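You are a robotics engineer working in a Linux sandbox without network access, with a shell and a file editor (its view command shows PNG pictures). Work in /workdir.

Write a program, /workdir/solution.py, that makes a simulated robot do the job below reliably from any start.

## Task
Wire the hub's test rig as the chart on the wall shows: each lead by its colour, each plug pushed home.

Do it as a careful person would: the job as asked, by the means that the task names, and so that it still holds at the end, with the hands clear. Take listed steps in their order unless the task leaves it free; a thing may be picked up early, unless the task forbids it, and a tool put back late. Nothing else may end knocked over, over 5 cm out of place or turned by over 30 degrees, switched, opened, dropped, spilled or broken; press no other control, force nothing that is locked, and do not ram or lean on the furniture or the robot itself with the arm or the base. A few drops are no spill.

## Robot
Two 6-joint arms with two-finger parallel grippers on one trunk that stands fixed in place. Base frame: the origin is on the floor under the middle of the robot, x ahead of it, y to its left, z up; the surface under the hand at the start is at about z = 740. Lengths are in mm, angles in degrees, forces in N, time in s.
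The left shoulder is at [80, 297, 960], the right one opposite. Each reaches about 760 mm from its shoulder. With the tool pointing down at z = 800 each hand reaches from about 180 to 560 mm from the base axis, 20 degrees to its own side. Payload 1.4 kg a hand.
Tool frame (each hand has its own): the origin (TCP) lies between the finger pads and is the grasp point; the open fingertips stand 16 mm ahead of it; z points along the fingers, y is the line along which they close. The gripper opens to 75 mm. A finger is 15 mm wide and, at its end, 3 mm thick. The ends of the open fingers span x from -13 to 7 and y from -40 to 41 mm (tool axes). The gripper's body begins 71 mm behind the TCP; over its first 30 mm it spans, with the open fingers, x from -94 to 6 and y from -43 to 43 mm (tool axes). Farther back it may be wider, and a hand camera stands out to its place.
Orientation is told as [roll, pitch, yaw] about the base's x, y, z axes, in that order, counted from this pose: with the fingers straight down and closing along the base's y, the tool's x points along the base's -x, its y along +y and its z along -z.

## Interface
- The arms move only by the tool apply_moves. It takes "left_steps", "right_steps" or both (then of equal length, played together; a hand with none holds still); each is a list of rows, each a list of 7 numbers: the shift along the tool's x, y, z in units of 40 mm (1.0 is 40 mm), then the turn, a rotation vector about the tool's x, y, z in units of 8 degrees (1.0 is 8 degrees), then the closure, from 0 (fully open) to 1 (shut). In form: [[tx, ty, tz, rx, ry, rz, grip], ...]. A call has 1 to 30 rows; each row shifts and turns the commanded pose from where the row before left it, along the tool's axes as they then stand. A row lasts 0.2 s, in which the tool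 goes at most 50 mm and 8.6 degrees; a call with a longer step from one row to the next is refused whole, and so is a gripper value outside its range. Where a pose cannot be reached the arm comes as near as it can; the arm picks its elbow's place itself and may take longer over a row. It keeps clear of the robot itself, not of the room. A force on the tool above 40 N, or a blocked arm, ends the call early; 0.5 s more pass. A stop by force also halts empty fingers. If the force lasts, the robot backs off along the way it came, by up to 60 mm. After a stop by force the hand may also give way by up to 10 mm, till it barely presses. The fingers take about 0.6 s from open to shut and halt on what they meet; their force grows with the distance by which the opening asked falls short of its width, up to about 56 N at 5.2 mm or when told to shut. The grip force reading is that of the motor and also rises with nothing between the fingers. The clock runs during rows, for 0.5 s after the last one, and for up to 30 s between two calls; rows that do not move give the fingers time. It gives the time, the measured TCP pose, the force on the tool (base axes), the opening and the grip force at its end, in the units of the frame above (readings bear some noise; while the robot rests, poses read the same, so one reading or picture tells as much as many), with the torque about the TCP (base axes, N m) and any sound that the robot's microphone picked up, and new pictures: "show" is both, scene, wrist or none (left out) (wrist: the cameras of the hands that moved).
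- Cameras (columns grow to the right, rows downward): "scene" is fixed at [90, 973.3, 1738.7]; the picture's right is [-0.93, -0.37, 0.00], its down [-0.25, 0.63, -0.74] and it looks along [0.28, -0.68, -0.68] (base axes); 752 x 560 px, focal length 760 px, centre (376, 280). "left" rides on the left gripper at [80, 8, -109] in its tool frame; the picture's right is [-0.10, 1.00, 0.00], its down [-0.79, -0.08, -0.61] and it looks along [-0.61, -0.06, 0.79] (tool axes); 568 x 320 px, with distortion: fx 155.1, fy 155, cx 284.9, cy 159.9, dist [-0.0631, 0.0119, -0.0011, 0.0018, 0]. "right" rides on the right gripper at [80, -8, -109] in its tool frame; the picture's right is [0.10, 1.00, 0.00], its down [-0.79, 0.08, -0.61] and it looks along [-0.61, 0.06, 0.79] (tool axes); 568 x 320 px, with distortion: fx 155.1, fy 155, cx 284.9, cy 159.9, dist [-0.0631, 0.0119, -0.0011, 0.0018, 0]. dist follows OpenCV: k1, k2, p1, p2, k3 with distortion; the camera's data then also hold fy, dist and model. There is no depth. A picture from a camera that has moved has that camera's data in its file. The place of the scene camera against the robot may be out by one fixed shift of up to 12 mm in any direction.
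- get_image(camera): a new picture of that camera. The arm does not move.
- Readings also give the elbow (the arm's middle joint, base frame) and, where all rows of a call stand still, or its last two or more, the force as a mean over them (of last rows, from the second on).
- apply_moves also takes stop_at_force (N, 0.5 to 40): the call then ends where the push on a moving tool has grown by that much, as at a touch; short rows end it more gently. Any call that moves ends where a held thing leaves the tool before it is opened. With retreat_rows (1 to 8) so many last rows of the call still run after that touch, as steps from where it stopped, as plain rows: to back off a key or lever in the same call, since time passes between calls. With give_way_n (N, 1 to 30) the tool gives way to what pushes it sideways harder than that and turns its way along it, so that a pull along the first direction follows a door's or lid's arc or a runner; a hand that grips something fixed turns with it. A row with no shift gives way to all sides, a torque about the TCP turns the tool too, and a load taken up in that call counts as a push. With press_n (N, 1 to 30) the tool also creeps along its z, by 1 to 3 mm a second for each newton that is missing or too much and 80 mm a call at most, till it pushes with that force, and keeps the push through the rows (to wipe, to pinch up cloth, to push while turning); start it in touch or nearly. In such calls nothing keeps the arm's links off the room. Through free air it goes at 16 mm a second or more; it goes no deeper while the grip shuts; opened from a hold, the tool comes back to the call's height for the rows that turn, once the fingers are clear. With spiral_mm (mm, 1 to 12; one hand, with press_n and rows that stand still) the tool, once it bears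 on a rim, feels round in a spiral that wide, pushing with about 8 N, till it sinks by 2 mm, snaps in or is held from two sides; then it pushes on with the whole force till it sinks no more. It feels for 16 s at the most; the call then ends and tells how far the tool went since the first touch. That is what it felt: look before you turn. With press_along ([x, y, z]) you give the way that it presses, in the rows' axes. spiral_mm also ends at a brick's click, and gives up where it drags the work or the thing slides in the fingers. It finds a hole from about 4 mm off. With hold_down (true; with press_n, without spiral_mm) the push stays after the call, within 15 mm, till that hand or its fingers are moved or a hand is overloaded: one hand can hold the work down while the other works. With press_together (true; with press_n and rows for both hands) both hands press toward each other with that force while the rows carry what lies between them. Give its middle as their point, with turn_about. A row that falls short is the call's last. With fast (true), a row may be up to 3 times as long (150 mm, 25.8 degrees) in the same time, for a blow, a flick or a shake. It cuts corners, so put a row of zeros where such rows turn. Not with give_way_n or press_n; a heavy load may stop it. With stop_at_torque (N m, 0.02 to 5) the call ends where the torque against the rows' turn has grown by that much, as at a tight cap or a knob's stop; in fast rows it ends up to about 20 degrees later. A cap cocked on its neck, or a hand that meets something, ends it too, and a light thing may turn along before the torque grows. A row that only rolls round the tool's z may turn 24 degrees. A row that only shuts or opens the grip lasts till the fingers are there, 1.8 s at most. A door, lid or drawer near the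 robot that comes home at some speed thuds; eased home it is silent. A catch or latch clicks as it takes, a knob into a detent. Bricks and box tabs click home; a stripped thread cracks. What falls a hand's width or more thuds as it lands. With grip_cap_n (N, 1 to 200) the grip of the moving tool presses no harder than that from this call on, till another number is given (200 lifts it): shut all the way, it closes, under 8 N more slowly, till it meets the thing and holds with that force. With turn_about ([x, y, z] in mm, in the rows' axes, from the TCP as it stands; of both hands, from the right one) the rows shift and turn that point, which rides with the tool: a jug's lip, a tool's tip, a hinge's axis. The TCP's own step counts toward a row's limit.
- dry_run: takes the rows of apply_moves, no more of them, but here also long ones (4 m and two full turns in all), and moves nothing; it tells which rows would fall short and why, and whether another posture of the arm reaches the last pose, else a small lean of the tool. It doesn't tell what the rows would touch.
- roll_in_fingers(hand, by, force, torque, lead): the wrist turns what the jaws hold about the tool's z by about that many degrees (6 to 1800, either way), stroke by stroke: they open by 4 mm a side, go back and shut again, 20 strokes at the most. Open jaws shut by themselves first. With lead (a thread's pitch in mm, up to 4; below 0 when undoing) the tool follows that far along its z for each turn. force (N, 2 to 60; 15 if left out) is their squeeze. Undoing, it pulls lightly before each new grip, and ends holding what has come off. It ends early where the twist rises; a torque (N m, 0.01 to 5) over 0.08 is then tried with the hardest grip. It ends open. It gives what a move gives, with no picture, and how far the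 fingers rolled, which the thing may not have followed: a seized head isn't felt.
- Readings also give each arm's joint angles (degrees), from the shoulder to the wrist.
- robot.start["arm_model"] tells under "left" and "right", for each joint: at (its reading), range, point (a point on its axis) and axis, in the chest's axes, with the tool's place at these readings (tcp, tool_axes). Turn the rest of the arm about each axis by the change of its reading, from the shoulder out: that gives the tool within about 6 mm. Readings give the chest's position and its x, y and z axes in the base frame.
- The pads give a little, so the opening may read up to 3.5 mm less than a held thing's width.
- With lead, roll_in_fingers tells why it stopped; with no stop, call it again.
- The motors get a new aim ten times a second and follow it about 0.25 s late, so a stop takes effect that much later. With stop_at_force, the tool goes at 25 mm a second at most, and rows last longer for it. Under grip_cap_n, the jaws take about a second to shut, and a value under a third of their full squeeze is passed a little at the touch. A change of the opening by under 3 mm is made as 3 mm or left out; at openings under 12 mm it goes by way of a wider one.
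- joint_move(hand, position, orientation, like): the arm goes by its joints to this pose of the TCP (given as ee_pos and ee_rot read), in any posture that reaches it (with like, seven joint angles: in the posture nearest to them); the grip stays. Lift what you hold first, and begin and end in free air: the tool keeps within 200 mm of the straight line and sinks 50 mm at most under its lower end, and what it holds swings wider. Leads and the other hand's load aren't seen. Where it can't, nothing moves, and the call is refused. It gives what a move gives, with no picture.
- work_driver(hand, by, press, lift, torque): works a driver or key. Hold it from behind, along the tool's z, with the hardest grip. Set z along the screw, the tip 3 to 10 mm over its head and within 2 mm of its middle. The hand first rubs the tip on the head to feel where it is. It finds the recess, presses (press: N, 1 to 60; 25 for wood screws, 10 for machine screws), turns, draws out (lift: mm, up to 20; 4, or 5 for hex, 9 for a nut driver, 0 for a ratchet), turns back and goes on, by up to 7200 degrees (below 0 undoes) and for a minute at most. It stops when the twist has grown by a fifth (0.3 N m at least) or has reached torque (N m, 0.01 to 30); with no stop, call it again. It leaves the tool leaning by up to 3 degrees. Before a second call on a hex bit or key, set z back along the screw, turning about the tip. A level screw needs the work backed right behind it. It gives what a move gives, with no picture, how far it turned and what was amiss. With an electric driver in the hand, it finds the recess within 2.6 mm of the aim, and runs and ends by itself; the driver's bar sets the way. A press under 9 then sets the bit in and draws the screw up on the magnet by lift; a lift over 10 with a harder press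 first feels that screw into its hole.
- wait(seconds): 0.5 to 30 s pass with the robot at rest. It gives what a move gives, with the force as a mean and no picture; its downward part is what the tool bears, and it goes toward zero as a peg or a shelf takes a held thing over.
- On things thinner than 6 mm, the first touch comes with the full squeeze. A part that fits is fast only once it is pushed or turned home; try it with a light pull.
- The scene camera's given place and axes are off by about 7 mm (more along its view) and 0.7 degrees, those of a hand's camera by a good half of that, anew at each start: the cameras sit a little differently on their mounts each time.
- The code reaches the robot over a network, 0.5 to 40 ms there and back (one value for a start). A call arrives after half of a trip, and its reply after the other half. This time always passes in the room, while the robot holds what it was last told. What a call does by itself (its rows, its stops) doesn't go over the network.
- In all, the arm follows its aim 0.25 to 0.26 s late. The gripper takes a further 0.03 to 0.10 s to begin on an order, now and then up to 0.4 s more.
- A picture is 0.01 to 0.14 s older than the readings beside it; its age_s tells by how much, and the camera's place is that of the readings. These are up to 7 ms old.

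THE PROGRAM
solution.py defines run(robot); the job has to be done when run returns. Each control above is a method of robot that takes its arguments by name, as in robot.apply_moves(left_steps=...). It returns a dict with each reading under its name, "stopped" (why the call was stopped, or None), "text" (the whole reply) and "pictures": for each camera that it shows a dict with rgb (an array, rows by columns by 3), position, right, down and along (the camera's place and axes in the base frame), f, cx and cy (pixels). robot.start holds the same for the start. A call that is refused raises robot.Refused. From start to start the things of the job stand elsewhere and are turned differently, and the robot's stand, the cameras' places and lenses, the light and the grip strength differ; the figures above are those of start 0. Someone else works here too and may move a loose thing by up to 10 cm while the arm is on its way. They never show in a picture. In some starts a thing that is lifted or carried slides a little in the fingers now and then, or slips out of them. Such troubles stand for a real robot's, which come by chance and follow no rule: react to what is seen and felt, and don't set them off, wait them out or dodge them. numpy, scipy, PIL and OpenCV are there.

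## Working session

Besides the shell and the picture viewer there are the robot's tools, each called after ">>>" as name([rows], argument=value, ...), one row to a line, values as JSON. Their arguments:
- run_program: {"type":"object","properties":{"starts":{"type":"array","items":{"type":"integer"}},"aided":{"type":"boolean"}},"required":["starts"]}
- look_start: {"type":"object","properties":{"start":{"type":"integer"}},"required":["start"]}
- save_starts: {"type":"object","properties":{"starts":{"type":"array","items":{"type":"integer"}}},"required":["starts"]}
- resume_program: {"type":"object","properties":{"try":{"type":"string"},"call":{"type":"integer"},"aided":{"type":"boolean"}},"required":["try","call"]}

Start 0 reads:
time: 0.0
left_ee_pos: [294.1, 261.8, 1030.6]
left_ee_rot: [-0.9, -0.2, 0.0]
left_wrist_force: [-0.5, -0.1, -1.3]
left_wrist_torque: [-0.02, -0.02, 0.0]
left_opening: 75.0
left_grip_force: 0.1
left_joint angles: [7.3, 2.5, 0.0, 90.4, 86.8, 89.2, 7.3]
left_elbow: [91.0, 295.9, 1224.0]
right_ee_pos: [270.7, -30.4, 996.4]
right_ee_rot: [0.8, -0.1, 0.3]
right_wrist_force: [-0.2, 0.1, 0.2]
right_wrist_torque: [-0.03, 0.06, -0.01]
right_opening: 75.0
right_grip_force: 0.1
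right_joint angles: [46.4, 21.8, 0.0, 74.8, 82.8, 89.5, 46.1]
right_elbow: [141.1, -214.9, 1205.0]
chest position: [-0.2, -0.1, 960.0]
chest axes: [[1.0, 0.0, 0.0], [0.0, 1.0, 0.0], [0.0, 0.0, 1.0]]
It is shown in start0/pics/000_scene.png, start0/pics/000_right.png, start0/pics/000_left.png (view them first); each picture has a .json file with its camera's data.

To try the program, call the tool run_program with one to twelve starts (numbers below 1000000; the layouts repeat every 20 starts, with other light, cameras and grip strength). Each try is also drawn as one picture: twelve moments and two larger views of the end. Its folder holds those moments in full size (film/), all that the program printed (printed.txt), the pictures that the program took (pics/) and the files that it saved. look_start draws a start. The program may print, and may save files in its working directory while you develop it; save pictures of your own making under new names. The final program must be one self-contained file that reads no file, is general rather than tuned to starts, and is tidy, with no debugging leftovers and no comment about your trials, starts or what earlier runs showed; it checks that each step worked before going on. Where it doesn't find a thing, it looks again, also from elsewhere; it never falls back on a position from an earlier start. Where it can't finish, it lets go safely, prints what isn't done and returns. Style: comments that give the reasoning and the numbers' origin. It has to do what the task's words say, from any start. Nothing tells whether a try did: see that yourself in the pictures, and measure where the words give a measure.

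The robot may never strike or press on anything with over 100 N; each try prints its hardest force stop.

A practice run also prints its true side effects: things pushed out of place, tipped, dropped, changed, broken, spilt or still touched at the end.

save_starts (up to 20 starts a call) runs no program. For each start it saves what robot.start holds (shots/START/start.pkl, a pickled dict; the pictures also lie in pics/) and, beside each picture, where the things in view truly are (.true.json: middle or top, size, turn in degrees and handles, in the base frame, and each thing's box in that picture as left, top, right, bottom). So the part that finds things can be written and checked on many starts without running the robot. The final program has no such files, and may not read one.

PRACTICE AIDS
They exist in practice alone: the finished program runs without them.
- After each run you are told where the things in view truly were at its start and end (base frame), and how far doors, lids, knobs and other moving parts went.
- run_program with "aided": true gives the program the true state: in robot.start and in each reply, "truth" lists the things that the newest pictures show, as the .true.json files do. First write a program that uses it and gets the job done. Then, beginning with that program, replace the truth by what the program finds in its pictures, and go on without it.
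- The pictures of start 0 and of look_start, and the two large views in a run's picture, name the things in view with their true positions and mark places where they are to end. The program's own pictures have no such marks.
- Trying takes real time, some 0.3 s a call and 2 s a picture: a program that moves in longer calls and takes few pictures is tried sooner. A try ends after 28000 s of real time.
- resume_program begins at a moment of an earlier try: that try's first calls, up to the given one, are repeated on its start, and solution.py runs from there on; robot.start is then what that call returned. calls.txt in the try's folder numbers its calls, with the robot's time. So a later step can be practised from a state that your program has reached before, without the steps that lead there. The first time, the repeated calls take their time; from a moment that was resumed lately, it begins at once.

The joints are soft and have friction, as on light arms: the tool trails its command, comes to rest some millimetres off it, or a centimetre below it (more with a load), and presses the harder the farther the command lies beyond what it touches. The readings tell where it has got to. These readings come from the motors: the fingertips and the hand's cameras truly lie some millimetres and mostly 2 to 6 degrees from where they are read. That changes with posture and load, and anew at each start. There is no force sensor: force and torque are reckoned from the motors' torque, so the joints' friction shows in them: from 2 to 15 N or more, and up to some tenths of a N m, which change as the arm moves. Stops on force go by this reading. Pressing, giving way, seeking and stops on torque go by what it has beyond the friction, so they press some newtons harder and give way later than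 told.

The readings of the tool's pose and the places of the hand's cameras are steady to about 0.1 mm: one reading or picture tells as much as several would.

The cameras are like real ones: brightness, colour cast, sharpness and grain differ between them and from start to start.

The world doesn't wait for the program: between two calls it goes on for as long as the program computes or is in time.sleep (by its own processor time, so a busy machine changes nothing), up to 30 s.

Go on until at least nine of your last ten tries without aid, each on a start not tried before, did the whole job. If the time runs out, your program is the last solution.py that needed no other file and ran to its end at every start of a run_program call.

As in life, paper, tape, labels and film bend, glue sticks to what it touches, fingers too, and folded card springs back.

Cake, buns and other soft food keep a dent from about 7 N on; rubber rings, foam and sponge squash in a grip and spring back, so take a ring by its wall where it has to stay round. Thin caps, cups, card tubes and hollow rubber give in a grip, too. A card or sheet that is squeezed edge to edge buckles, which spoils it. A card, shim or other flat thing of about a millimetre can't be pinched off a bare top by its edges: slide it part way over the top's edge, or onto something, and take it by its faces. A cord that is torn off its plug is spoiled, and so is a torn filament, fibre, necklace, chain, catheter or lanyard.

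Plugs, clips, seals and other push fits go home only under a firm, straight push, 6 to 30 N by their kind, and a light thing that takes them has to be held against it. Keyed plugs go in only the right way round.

```bash
cd /workdir; ls -laR . | head -50; cat start0/pics/*.json; nproc; free -g; python3 -V
```

```text
.:
total 16
drwxr-xr-x  4 agent agent 4096 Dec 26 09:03 .
drwxr-xr-x 22 root  root  4096 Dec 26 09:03 ..
drwxr-xr-x  2 agent agent 4096 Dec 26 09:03 pics
drwxr-xr-x  3 agent agent 4096 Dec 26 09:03 start0

./pics:
total 8
drwxr-xr-x 2 agent agent 4096 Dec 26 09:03 .
drwxr-xr-x 4 agent agent 4096 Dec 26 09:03 ..

./start0:
total 12
drwxr-xr-x 3 agent agent 4096 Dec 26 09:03 .
drwxr-xr-x 4 agent agent 4096 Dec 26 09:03 ..
drwxr-xr-x 2 agent agent 4096 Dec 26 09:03 pics

./start0/pics:
total 1068
drwxr-xr-x 2 agent agent   4096 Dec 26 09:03 .
drwxr-xr-x 3 agent agent   4096 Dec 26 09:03 ..
-rw-r--r-- 1 agent agent    276 Jan  1  1970 000_left.json
-rw-r--r-- 1 agent agent 307875 Jan  1  1970 000_left.png
-rw-r--r-- 1 agent agent    273 Jan  1  1970 000_right.json
-rw-r--r-- 1 agent agent 235565 Jan  1  1970 000_right.png
-rw-r--r-- 1 agent agent    196 Jan  1  1970 000_scene.json
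-rw-r--r-- 1 agent agent 521233 Jan  1  1970 000_scene.png
{"position": [213.1, 270.2, 1140.0], "right": [0.0978, 0.9951, -0.0151], "down": [0.7842, -0.0677, 0.6168], "along": [0.6127, -0.0721, -0.787], "f": 155.1, "cx": 284.9, "cy": 159.9, "fy": 155.0, "dist": [-0.0631, 0.0119, -0.0011, 0.0018, 0], "model": "radial", "age_s": 0.013}{"position": [191.2, -40.7, 1105.8], "right": [-0.103, 0.9946, 0.014], "down": [0.7853, 0.0726, 0.6148], "along": [0.6105, 0.0743, -0.7886], "f": 155.1, "cx": 284.9, "cy": 159.9, "fy": 155.0, "dist": [-0.0631, 0.0119, -0.0011, 0.0018, 0], "model": "radial", "age_s": 0.023}{"position": [90.0, 973.3, 1738.7], "right": [-0.9274, -0.3742, 0.0], "down": [-0.2528, 0.6265, -0.7373], "along": [0.2759, -0.6837, -0.6756], "f": 760.1, "cx": 376.0, "cy": 280.0, "age_s": 0.087}2
               total        used        free      shared  buff/cache   available
Mem:               3           0           3           0           0           3
Swap:              0           0           0
Python 3.13.15
```

View /workdir/start0/pics/000_scene.png

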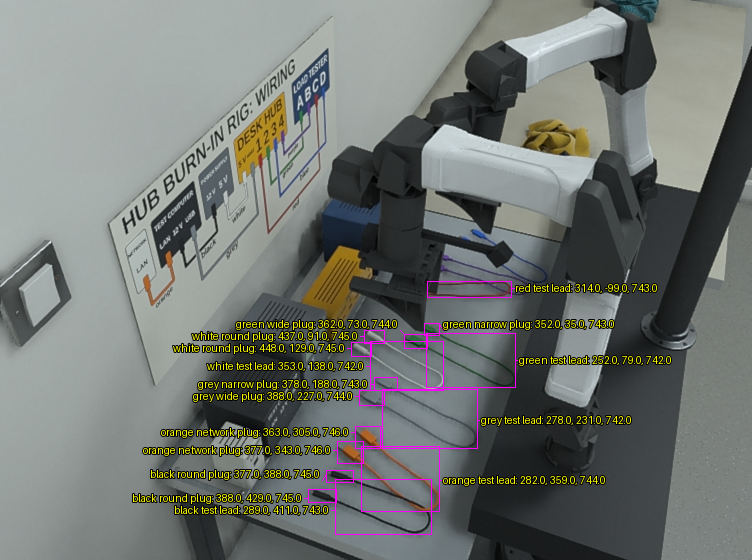

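View /workdir/start0/pics/000_right.png

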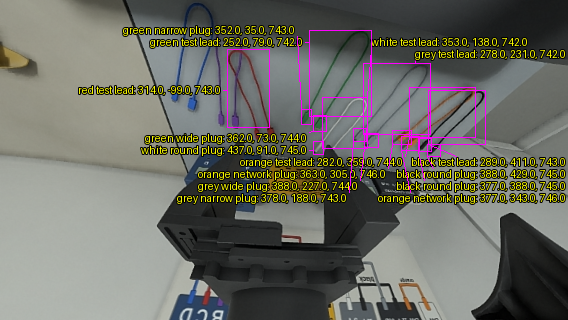

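View /workdir/start0/pics/000_left.png

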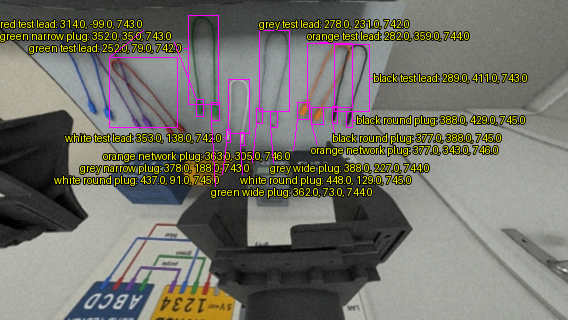

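>>> save_starts(starts=[0,1,2,3,4,5,6,7,8,9,10,11,12,13,14,15,16,17,18,19])

```text
shots/0: start.pkl, pics/000_scene.true.json, pics/000_right.true.json, pics/000_left.true.json
shots/1: start.pkl, pics/000_scene.true.json, pics/000_right.true.json, pics/000_left.true.json
shots/2: start.pkl, pics/000_scene.true.json, pics/000_right.true.json, pics/000_left.true.json
shots/3: start.pkl, pics/000_scene.true.json, pics/000_right.true.json, pics/000_left.true.json
shots/4: start.pkl, pics/000_scene.true.json, pics/000_right.true.json, pics/000_left.true.json
shots/5: start.pkl, pics/000_scene.true.json, pics/000_right.true.json, pics/000_left.true.json
shots/6: start.pkl, pics/000_scene.true.json, pics/000_right.true.json, pics/000_left.true.json
shots/7: start.pkl, pics/000_scene.true.json, pics/000_right.true.json, pics/000_left.true.json
shots/8: start.pkl, pics/000_scene.true.json, pics/000_right.true.json, pics/000_left.true.json
shots/9: start.pkl, pics/000_scene.true.json, pics/000_right.true.json, pics/000_left.true.json
shots/10: start.pkl, pics/000_scene.true.json, pics/000_right.true.json, pics/000_left.true.json
shots/11: start.pkl, pics/000_scene.true.json, pics/000_right.true.json, pics/000_left.true.json
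shots/12: start.pkl, pics/000_scene.true.json, pics/000_right.true.json, pics/000_left.true.json
shots/13: start.pkl, pics/000_scene.true.json, pics/000_right.true.json, pics/000_left.true.json
shots/14: start.pkl, pics/000_scene.true.json, pics/000_right.true.json, pics/000_left.true.json
shots/15: start.pkl, pics/000_scene.true.json, pics/000_right.true.json, pics/000_left.true.json
shots/16: start.pkl, pics/000_scene.true.json, pics/000_right.true.json, pics/000_left.true.json
shots/17: start.pkl, pics/000_scene.true.json, pics/000_right.true.json, pics/000_left.true.json
shots/18: start.pkl, pics/000_scene.true.json, pics/000_right.true.json, pics/000_left.true.json
shots/19: start.pkl, pics/000_scene.true.json, pics/000_right.true.json, pics/000_left.true.json
```

```bash
cd /workdir; ls -R shots/0; cat shots/0/pics/000_scene.true.json; echo; python3 -c "
import pickle
s=pickle.load(open('shots/0/start.pkl','rb'))
for k,v in s.items():
    if k=='pictures':
        for c,p in v.items(): print(c,{a:(b if a!='rgb' else b.shape) for a,b in p.items()})
    else: print(k,repr(v))
"; pip list 2>/dev/null
```

```text
shots/0:
pics
start.pkl

shots/0/pics:
000_left.json
000_left.png
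000_left.true.json
000_right.json
000_right.png
000_right.true.json
000_scene.json
000_scene.png
000_scene.true.json
{"time_s": 0.0, "things": [{"name": "black test lead", "centre": [289.0, 411.0, 743.0], "corners": [[230.0, 396.0, 743.0], [356.0, 387.0, 745.0], [367.0, 429.0, 745.0], [231.0, 428.0, 742.0]], "top_z": 747.0, "box": [335, 479, 431, 534]}, {"name": "black round plug", "centre": [388.0, 429.0, 745.0], "size": [10.0, 10.0, 46.0], "yaw": -90.0, "tilt": 90, "foot_top_z": [740.0, 750.0], "box": [308, 489, 336, 502]}, {"name": "black round plug", "centre": [377.0, 388.0, 745.0], "size": [10.0, 10.0, 46.0], "yaw": -89.0, "tilt": 90, "foot_top_z": [740.0, 750.0], "box": [326, 470, 353, 482]}, {"name": "orange test lead", "centre": [282.0, 359.0, 744.0], "corners": [[224.0, 367.0, 747.0], [343.0, 314.0, 746.0], [356.0, 350.0, 746.0], [234.0, 394.0, 747.0]], "top_z": 748.0, "box": [361, 446, 439, 511]}, {"name": "orange network plug", "centre": [377.0, 343.0, 746.0], "size": [14.0, 12.0, 49.0], "yaw": -110.0, "tilt": 90, "foot_top_z": [740.0, 752.0], "box": [337, 441, 363, 463]}, {"name": "orange network plug", "centre": [363.0, 305.0, 746.0], "size": [14.0, 12.0, 49.0], "yaw": -113.0, "tilt": 90, "foot_top_z": [740.0, 752.0], "box": [355, 426, 380, 448]}, {"name": "grey test lead", "centre": [278.0, 231.0, 742.0], "corners": [[205.0, 232.0, 742.0], [359.0, 192.0, 743.0], [368.0, 231.0, 744.0], [210.0, 259.0, 742.0]], "top_z": 744.0, "box": [382, 389, 477, 448]}, {"name": "grey wide plug", "centre": [388.0, 227.0, 744.0], "size": [16.0, 8.0, 45.0], "yaw": -103.0, "tilt": 90, "foot_top_z": [740.0, 748.0], "box": [359, 390, 384, 405]}, {"name": "grey narrow plug", "centre": [378.0, 188.0, 743.0], "size": [12.0, 7.0, 42.0], "yaw": -103.0, "tilt": 90, "foot_top_z": [740.0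, 747.0], "box": [374, 377, 397, 390]}, {"name": "white test lead", "centre": [353.0, 138.0, 742.0], "corners": [[292.0, 137.0, 742.0], [417.0, 97.0, 745.0], [429.0, 136.0, 745.0], [301.0, 167.0, 742.0]], "top_z": 745.0, "box": [370, 341, 443, 390]}, {"name": "white round plug", "centre": [448.0, 129.0, 745.0], "size": [10.0, 10.0, 46.0], "yaw": -107.0, "tilt": 90, "foot_top_z": [740.0, 750.0], "box": [351, 342, 371, 356]}, {"name": "white round plug", "centre": [437.0, 91.0, 745.0], "size": [10.0, 10.0, 46.0], "yaw": -107.0, "tilt": 90, "foot_top_z": [740.0, 750.0], "box": [364, 330, 384, 343]}, {"name": "green test lead", "centre": [252.0, 79.0, 742.0], "corners": [[176.0, 87.0, 742.0], [333.0, 39.0, 743.0], [342.0, 78.0, 744.0], [182.0, 111.0, 742.0]], "top_z": 744.0, "box": [426, 333, 515, 387]}, {"name": "green wide plug", "centre": [362.0, 73.0, 744.0], "size": [16.0, 8.0, 45.0], "yaw": -103.0, "tilt": 90, "foot_top_z": [740.0, 748.0], "box": [404, 334, 427, 348]}, {"name": "green narrow plug", "centre": [352.0, 35.0, 743.0], "size": [12.0, 7.0, 42.0], "yaw": -103.0, "tilt": 90, "foot_top_z": [740.0, 747.0], "box": [424, 323, 439, 335]}, {"name": "red test lead", "centre": [314.0, -99.0, 743.0], "corners": [[240.0, -113.0, 746.0], [248.0, -142.0, 744.0], [402.0, -85.0, 744.0], [391.0, -52.0, 744.0]], "top_z": 746.0, "box": [427, 281, 511, 297]}]}
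stopped None
text 'time: 0.0\nleft_ee_pos: [294.1, 261.8, 1030.6]\nleft_ee_rot: [-0.9, -0.2, 0.0]\nleft_wrist_force: [-0.5, -0.1, -1.3]\nleft_wrist_torque: [-0.02, -0.02, 0.0]\nleft_opening: 75.0\nleft_grip_force: 0.1\nleft_joint angles: [7.3, 2.5, 0.0, 90.4, 86.8, 89.2, 7.3]\nleft_elbow: [91.0, 295.9, 1224.0]\nright_ee_pos: [270.7, -30.4, 996.4]\nright_ee_rot: [0.8, -0.1, 0.3]\nright_wrist_force: [-0.2, 0.1, 0.2]\nright_wrist_torque: [-0.03, 0.06, -0.01]\nright_opening: 75.0\nright_grip_force: 0.1\nright_joint angles: [46.4, 21.8, 0.0, 74.8, 82.8, 89.5, 46.1]\nright_elbow: [141.1, -214.9, 1205.0]\nchest position: [-0.2, -0.1, 960.0]\nchest axes: [[1.0, 0.0, 0.0], [0.0, 1.0, 0.0], [0.0, 0.0, 1.0]]'
time 0.0
left_ee_pos [294.1, 261.8, 1030.6]
left_ee_rot [-0.9, -0.2, 0.0]
left_wrist_force [-0.5, -0.1, -1.3]
left_wrist_torque [-0.02, -0.02, 0.0]
left_opening 75.0
left_grip_force 0.1
left_joint angles [7.3, 2.5, 0.0, 90.4, 86.8, 89.2, 7.3]
left_elbow [91.0, 295.9, 1224.0]
right_ee_pos [270.7, -30.4, 996.4]
right_ee_rot [0.8, -0.1, 0.3]
right_wrist_force [-0.2, 0.1, 0.2]
right_wrist_torque [-0.03, 0.06, -0.01]
right_opening 75.0
right_grip_force 0.1
right_joint angles [46.4, 21.8, 0.0, 74.8, 82.8, 89.5, 46.1]
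right_elbow [141.1, -214.9, 1205.0]
chest position [-0.2, -0.1, 960.0]
chest axes [[1.0, 0.0, 0.0], [0.0, 1.0, 0.0], [0.0, 0.0, 1.0]]
scene {'position': array([  90. ,  973.3, 1738.7]), 'right': array([-0.9274, -0.3742,  0.    ]), 'down': array([-0.2528,  0.6265, -0.7373]), 'along': array([ 0.2759, -0.6837, -0.6756]), 'f': 760.1, 'cx': 376.0, 'cy': 280.0, 'age_s': 0.087, 'rgb': (560, 752, 3)}
right {'position': array([ 191.2,  -40.7, 1105.8]), 'right': array([-0.103 ,  0.9946,  0.014 ]), 'down': array([0.7853, 0.0726, 0.6148]), 'along': array([ 0.6105,  0.0743, -0.7886]), 'f': 155.1, 'cx': 284.9, 'cy': 159.9, 'fy': 155.0, 'dist': array([-0.0631,  0.0119, -0.0011,  0.0018,  0.    ]), 'model': 'radial', 'age_s': 0.023, 'rgb': (320, 568, 3)}
left {'position': array([ 213.1,  270.2, 1140. ]), 'right': array([ 0.0978,  0.9951, -0.0151]), 'down': array([ 0.7842, -0.0677,  0.6168]), 'along': array([ 0.6127, -0.0721, -0.787 ]), 'f': 155.1, 'cx': 284.9, 'cy': 159.9, 'fy': 155.0, 'dist': array([-0.0631,  0.0119, -0.0011,  0.0018,  0.    ]), 'model': 'radial', 'age_s': 0.013, 'rgb': (320, 568, 3)}
arm_model {'left': {'at': [7.29, 2.54, 0.0, 90.39, 86.75, 89.17, 7.3], 'range': [[-148.0, 173.0], [-88.0, 118.0], [0.0, 0.0], [2.0, 175.0], [-88.0, 88.0], [2.0, 178.0], [-118.0, 118.0]], 'point': [[60.0, 300.0, -40.9], [79.8, 297.4, 0.0], [79.8, 297.4, 0.0], [91.4, 296.0, 263.7], [337.2, 264.5, 311.1], [376.8, 259.5, 237.3], [337.7, 263.9, 201.8]], 'axis': [[0.0, 0.0, -1.0], [0.127, 0.9919, 0.0], [0.0, 0.0, 0.0], [0.127, 0.9919, 0.0], [0.127, 0.9919, 0.0], [0.9919, -0.127, 0.0055], [-0.0036, 0.0151, 0.9999]], 'slides': [False, False, False, False, False, False, False], 'tcp': [294.2, 261.9, 70.7], 'tool_axes': [[-1.0, -0.0002, -0.0036], [-0.0001, 0.9999, -0.0151], [0.0036, -0.0151, -0.9999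]]}, 'right': {'at': [46.39, 21.78, 0.0, 74.76, 82.81, 89.45, 46.07], 'range': [[-148.0, 173.0], [-88.0, 118.0], [0.0, 0.0], [2.0, 175.0], [-88.0, 88.0], [2.0, 178.0], [-118.0, 118.0]], 'point': [[60.0, -300.0, -40.9], [73.8, -285.5, 0.0], [73.8, -285.5, 0.0], [141.3, -214.6, 245.2], [313.9, -33.4, 276.8], [341.7, -4.2, 203.3], [314.5, -32.3, 167.6]], 'axis': [[0.0, 0.0, 1.0], [-0.7241, 0.6897, 0.0], [0.0, 0.0, 0.0], [-0.7241, 0.6897, 0.0], [-0.7241, 0.6897, 0.0], [-0.6896, -0.7241, -0.0112], [0.0008, 0.0147, -0.9999]], 'slides': [False, False, False, False, False, False, False], 'tcp': [270.6, -30.6, 36.5], 'tool_axes': [[-1.0, -0.0058, -0.0009], [-0.0058, 0.9999, 0.0147], [0.0008, 0.0147, -0.9999]]}}
```

```bash
cd /workdir; mkdir -p dev; python3 -c "
import cv2,numpy as np
for k in range(0,20,4):
    ims=[cv2.imread(f'shots/{i}/pics/000_scene.png') for i in range(k,k+4)]
    cv2.imwrite(f'dev/sc{k}.png',np.vstack([np.hstack(ims[:2]),np.hstack(ims[2:])]))
im=cv2.imread('shots/0/pics/000_scene.png')
cv2.imwrite('dev/a.png',cv2.resize(im[0:400,90:360],None,fx=3.5,fy=3.5,interpolation=cv2.INTER_CUBIC))
"; python3 -c "
import json,glob
for i in range(20):
    seen={}
    for c in ['scene','left','right']:
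        for t in json.load(open(f'shots/{i}/pics/000_{c}.true.json'))['things']:
            seen[(t['name'],tuple(t['centre']))]=t
    if i<3:
        print(i)
        for k,t in sorted(seen.items(),key=lambda kv:kv[0][1][1]): print({a:b for a,b in t.items() if a!='box'})
"; python3 -c "import torch" ; python3 -c "import sklearn"; python3 -c "import cv2,scipy,numpy;print(cv2.__version__,scipy.__version__,numpy.__version__)"; python3 -c "import mujoco"; which gcc
```

```text
0
{'name': 'red test lead', 'centre': [314.0, -99.0, 743.0], 'corners': [[240.0, -113.0, 746.0], [248.0, -142.0, 744.0], [402.0, -85.0, 744.0], [391.0, -52.0, 744.0]], 'top_z': 746.0}
{'name': 'green narrow plug', 'centre': [352.0, 35.0, 743.0], 'size': [12.0, 7.0, 42.0], 'yaw': -103.0, 'tilt': 90, 'foot_top_z': [740.0, 747.0]}
{'name': 'green wide plug', 'centre': [362.0, 73.0, 744.0], 'size': [16.0, 8.0, 45.0], 'yaw': -103.0, 'tilt': 90, 'foot_top_z': [740.0, 748.0]}
{'name': 'green test lead', 'centre': [252.0, 79.0, 742.0], 'corners': [[176.0, 87.0, 742.0], [333.0, 39.0, 743.0], [342.0, 78.0, 744.0], [182.0, 111.0, 742.0]], 'top_z': 744.0}
{'name': 'white round plug', 'centre': [437.0, 91.0, 745.0], 'size': [10.0, 10.0, 46.0], 'yaw': -107.0, 'tilt': 90, 'foot_top_z': [740.0, 750.0]}
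{'name': 'white round plug', 'centre': [448.0, 129.0, 745.0], 'size': [10.0, 10.0, 46.0], 'yaw': -107.0, 'tilt': 90, 'foot_top_z': [740.0, 750.0]}
{'name': 'white test lead', 'centre': [353.0, 138.0, 742.0], 'corners': [[292.0, 137.0, 742.0], [417.0, 97.0, 745.0], [429.0, 136.0, 745.0], [301.0, 167.0, 742.0]], 'top_z': 745.0}
{'name': 'grey narrow plug', 'centre': [378.0, 188.0, 743.0], 'size': [12.0, 7.0, 42.0], 'yaw': -103.0, 'tilt': 90, 'foot_top_z': [740.0, 747.0]}
{'name': 'grey wide plug', 'centre': [388.0, 227.0, 744.0], 'size': [16.0, 8.0, 45.0], 'yaw': -103.0, 'tilt': 90, 'foot_top_z': [740.0, 748.0]}
{'name': 'grey test lead', 'centre': [278.0, 231.0, 742.0], 'corners': [[205.0, 232.0, 742.0], [359.0, 192.0, 743.0], [368.0, 231.0, 744.0], [210.0, 259.0, 742.0]], 'top_z': 744.0}
{'name': 'orange network plug', 'centre': [363.0, 305.0, 746.0], 'size': [14.0, 12.0, 49.0], 'yaw': -113.0, 'tilt': 90, 'foot_top_z': [740.0, 752.0]}
{'name': 'orange network plug', 'centre': [377.0, 343.0, 746.0], 'size': [14.0, 12.0, 49.0], 'yaw': -110.0, 'tilt': 90, 'foot_top_z': [740.0, 752.0]}
{'name': 'orange test lead', 'centre': [282.0, 359.0, 744.0], 'corners': [[224.0, 367.0, 747.0], [343.0, 314.0, 746.0], [356.0, 350.0, 746.0], [234.0, 394.0, 747.0]], 'top_z': 748.0}
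{'name': 'black round plug', 'centre': [377.0, 388.0, 745.0], 'size': [10.0, 10.0, 46.0], 'yaw': -89.0, 'tilt': 90, 'foot_top_z': [740.0, 750.0]}
{'name': 'black test lead', 'centre': [289.0, 411.0, 743.0], 'corners': [[230.0, 396.0, 743.0], [356.0, 387.0, 745.0], [367.0, 429.0, 745.0], [231.0, 428.0, 742.0]], 'top_z': 747.0}
{'name': 'black round plug', 'centre': [388.0, 429.0, 745.0], 'size': [10.0, 10.0, 46.0], 'yaw': -90.0, 'tilt': 90, 'foot_top_z': [740.0, 750.0]}
1
{'name': 'red test lead', 'centre': [334.0, -180.0, 742.0], 'corners': [[257.0, -176.0, 742.0], [417.0, -217.0, 743.0], [424.0, -183.0, 744.0], [265.0, -148.0, 742.0]], 'top_z': 744.0}
{'name': 'green narrow plug', 'centre': [425.0, -139.0, 743.0], 'size': [12.0, 7.0, 42.0], 'yaw': -89.0, 'tilt': 90, 'foot_top_z': [740.0, 747.0]}
{'name': 'green test lead', 'centre': [318.0, -121.0, 742.0], 'corners': [[243.0, -104.0, 742.0], [245.0, -132.0, 742.0], [406.0, -139.0, 743.0], [407.0, -103.0, 744.0]], 'top_z': 744.0}
{'name': 'green wide plug', 'centre': [427.0, -100.0, 744.0], 'size': [16.0, 8.0, 45.0], 'yaw': -84.0, 'tilt': 90, 'foot_top_z': [740.0, 748.0]}
{'name': 'white round plug', 'centre': [451.0, -61.0, 745.0], 'size': [10.0, 10.0, 46.0], 'yaw': -103.0, 'tilt': 90, 'foot_top_z': [739.0, 751.0]}
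{'name': 'white test lead', 'centre': [360.0, -29.0, 744.0], 'corners': [[300.0, -38.0, 742.0], [430.0, -57.0, 745.0], [434.0, -24.0, 745.0], [304.0, -7.0, 746.0]], 'top_z': 746.0}
{'name': 'white round plug', 'centre': [455.0, -26.0, 745.0], 'size': [10.0, 10.0, 46.0], 'yaw': -97.0, 'tilt': 90, 'foot_top_z': [739.0, 751.0]}
{'name': 'grey test lead', 'centre': [384.0, 30.0, 742.0], 'corners': [[314.0, 8.0, 742.0], [328.0, -16.0, 742.0], [473.0, 51.0, 743.0], [454.0, 86.0, 744.0]], 'top_z': 744.0}
{'name': 'grey narrow plug', 'centre': [491.0, 58.0, 743.0], 'size': [12.0, 7.0, 42.0], 'yaw': -66.0, 'tilt': 90, 'foot_top_z': [740.0, 747.0]}
{'name': 'grey wide plug', 'centre': [473.0, 94.0, 744.0], 'size': [16.0, 8.0, 45.0], 'yaw': -65.0, 'tilt': 90, 'foot_top_z': [740.0, 748.0]}
{'name': 'orange network plug', 'centre': [360.0, 130.0, 746.0], 'size': [14.0, 12.0, 49.0], 'yaw': -128.0, 'tilt': 90, 'foot_top_z': [740.0, 752.0]}
{'name': 'orange network plug', 'centre': [384.0, 162.0, 746.0], 'size': [14.0, 12.0, 49.0], 'yaw': -128.0, 'tilt': 90, 'foot_top_z': [740.0, 752.0]}
{'name': 'orange test lead', 'centre': [297.0, 204.0, 742.0], 'corners': [[243.0, 229.0, 742.0], [342.0, 144.0, 746.0], [367.0, 175.0, 746.0], [260.0, 251.0, 742.0]], 'top_z': 746.0}
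{'name': 'black round plug', 'centre': [358.0, 235.0, 745.0], 'size': [10.0, 10.0, 46.0], 'yaw': -108.0, 'tilt': 90, 'foot_top_z': [740.0, 750.0]}
{'name': 'black round plug', 'centre': [370.0, 273.0, 745.0], 'size': [10.0, 10.0, 46.0], 'yaw': -108.0, 'tilt': 90, 'foot_top_z': [740.0, 750.0]}
{'name': 'black test lead', 'centre': [274.0, 283.0, 742.0], 'corners': [[213.0, 283.0, 742.0], [338.0, 241.0, 745.0], [350.0, 280.0, 745.0], [223.0, 313.0, 742.0]], 'top_z': 745.0}
2
{'name': 'red test lead', 'centre': [306.0, -232.0, 742.0], 'corners': [[228.0, -241.0, 742.0], [392.0, -261.0, 743.0], [396.0, -221.0, 744.0], [234.0, -212.0, 742.0]], 'top_z': 744.0}
{'name': 'green test lead', 'centre': [359.0, -171.0, 742.0], 'corners': [[283.0, -170.0, 742.0], [289.0, -197.0, 742.0], [447.0, -171.0, 743.0], [442.0, -131.0, 744.0]], 'top_z': 744.0}
{'name': 'green narrow plug', 'centre': [466.0, -166.0, 743.0], 'size': [12.0, 7.0, 42.0], 'yaw': -74.0, 'tilt': 90, 'foot_top_z': [740.0, 747.0]}
{'name': 'green wide plug', 'centre': [462.0, -125.0, 744.0], 'size': [16.0, 8.0, 45.0], 'yaw': -75.0, 'tilt': 90, 'foot_top_z': [740.0, 748.0]}
{'name': 'white round plug', 'centre': [473.0, -32.0, 745.0], 'size': [10.0, 10.0, 46.0], 'yaw': -101.0, 'tilt': 90, 'foot_top_z': [740.0, 750.0]}
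{'name': 'grey narrow plug', 'centre': [413.0, 1.0, 744.0], 'size': [12.0, 7.0, 42.0], 'yaw': -90.0, 'tilt': 90, 'foot_top_z': [740.0, 747.0]}
{'name': 'white test lead', 'centre': [384.0, 5.0, 742.0], 'corners': [[323.0, -3.0, 742.0], [452.0, -28.0, 745.0], [460.0, 11.0, 745.0], [329.0, 29.0, 742.0]], 'top_z': 745.0}
{'name': 'white round plug', 'centre': [480.0, 7.0, 745.0], 'size': [10.0, 10.0, 46.0], 'yaw': -101.0, 'tilt': 90, 'foot_top_z': [740.0, 750.0]}
{'name': 'grey test lead', 'centre': [306.0, 20.0, 743.0], 'corners': [[234.0, 31.0, 742.0], [235.0, 3.0, 742.0], [394.0, 1.0, 743.0], [394.0, 41.0, 744.0]], 'top_z': 745.0}
{'name': 'grey wide plug', 'centre': [414.0, 41.0, 744.0], 'size': [16.0, 8.0, 45.0], 'yaw': -89.0, 'tilt': 90, 'foot_top_z': [740.0, 748.0]}
{'name': 'orange test lead', 'centre': [363.0, 92.0, 742.0], 'corners': [[304.0, 86.0, 742.0], [314.0, 59.0, 742.0], [438.0, 99.0, 746.0], [425.0, 136.0, 746.0]], 'top_z': 746.0}
{'name': 'orange network plug', 'centre': [460.0, 106.0, 746.0], 'size': [14.0, 12.0, 49.0], 'yaw': -70.0, 'tilt': 90, 'foot_top_z': [740.0, 752.0]}
{'name': 'orange network plug', 'centre': [446.0, 144.0, 746.0], 'size': [14.0, 12.0, 49.0], 'yaw': -70.0, 'tilt': 90, 'foot_top_z': [740.0, 752.0]}
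{'name': 'black test lead', 'centre': [264.0, 164.0, 742.0], 'corners': [[206.0, 153.0, 742.0], [219.0, 124.0, 742.0], [339.0, 176.0, 745.0], [323.0, 213.0, 745.0]], 'top_z': 745.0}
{'name': 'black round plug', 'centre': [358.0, 185.0, 745.0], 'size': [10.0, 10.0, 46.0], 'yaw': -66.0, 'tilt': 90, 'foot_top_z': [740.0, 750.0]}
{'name': 'black round plug', 'centre': [342.0, 221.0, 745.0], 'size': [10.0, 10.0, 46.0], 'yaw': -66.0, 'tilt': 90, 'foot_top_z': [740.0, 750.0]}
4.12.0 1.16.1 2.3.5Traceback (most recent call last):
  File "<string>", line 1, in <module>
    import torch
ModuleNotFoundError: No module named 'torch'
Traceback (most recent call last):
  File "<string>", line 1, in <module>
    import sklearn
ModuleNotFoundError: No module named 'sklearn'
which: no gcc in (/usr/local/sbin:/usr/local/bin:/usr/sbin:/usr/bin:/sbin:/bin)
```

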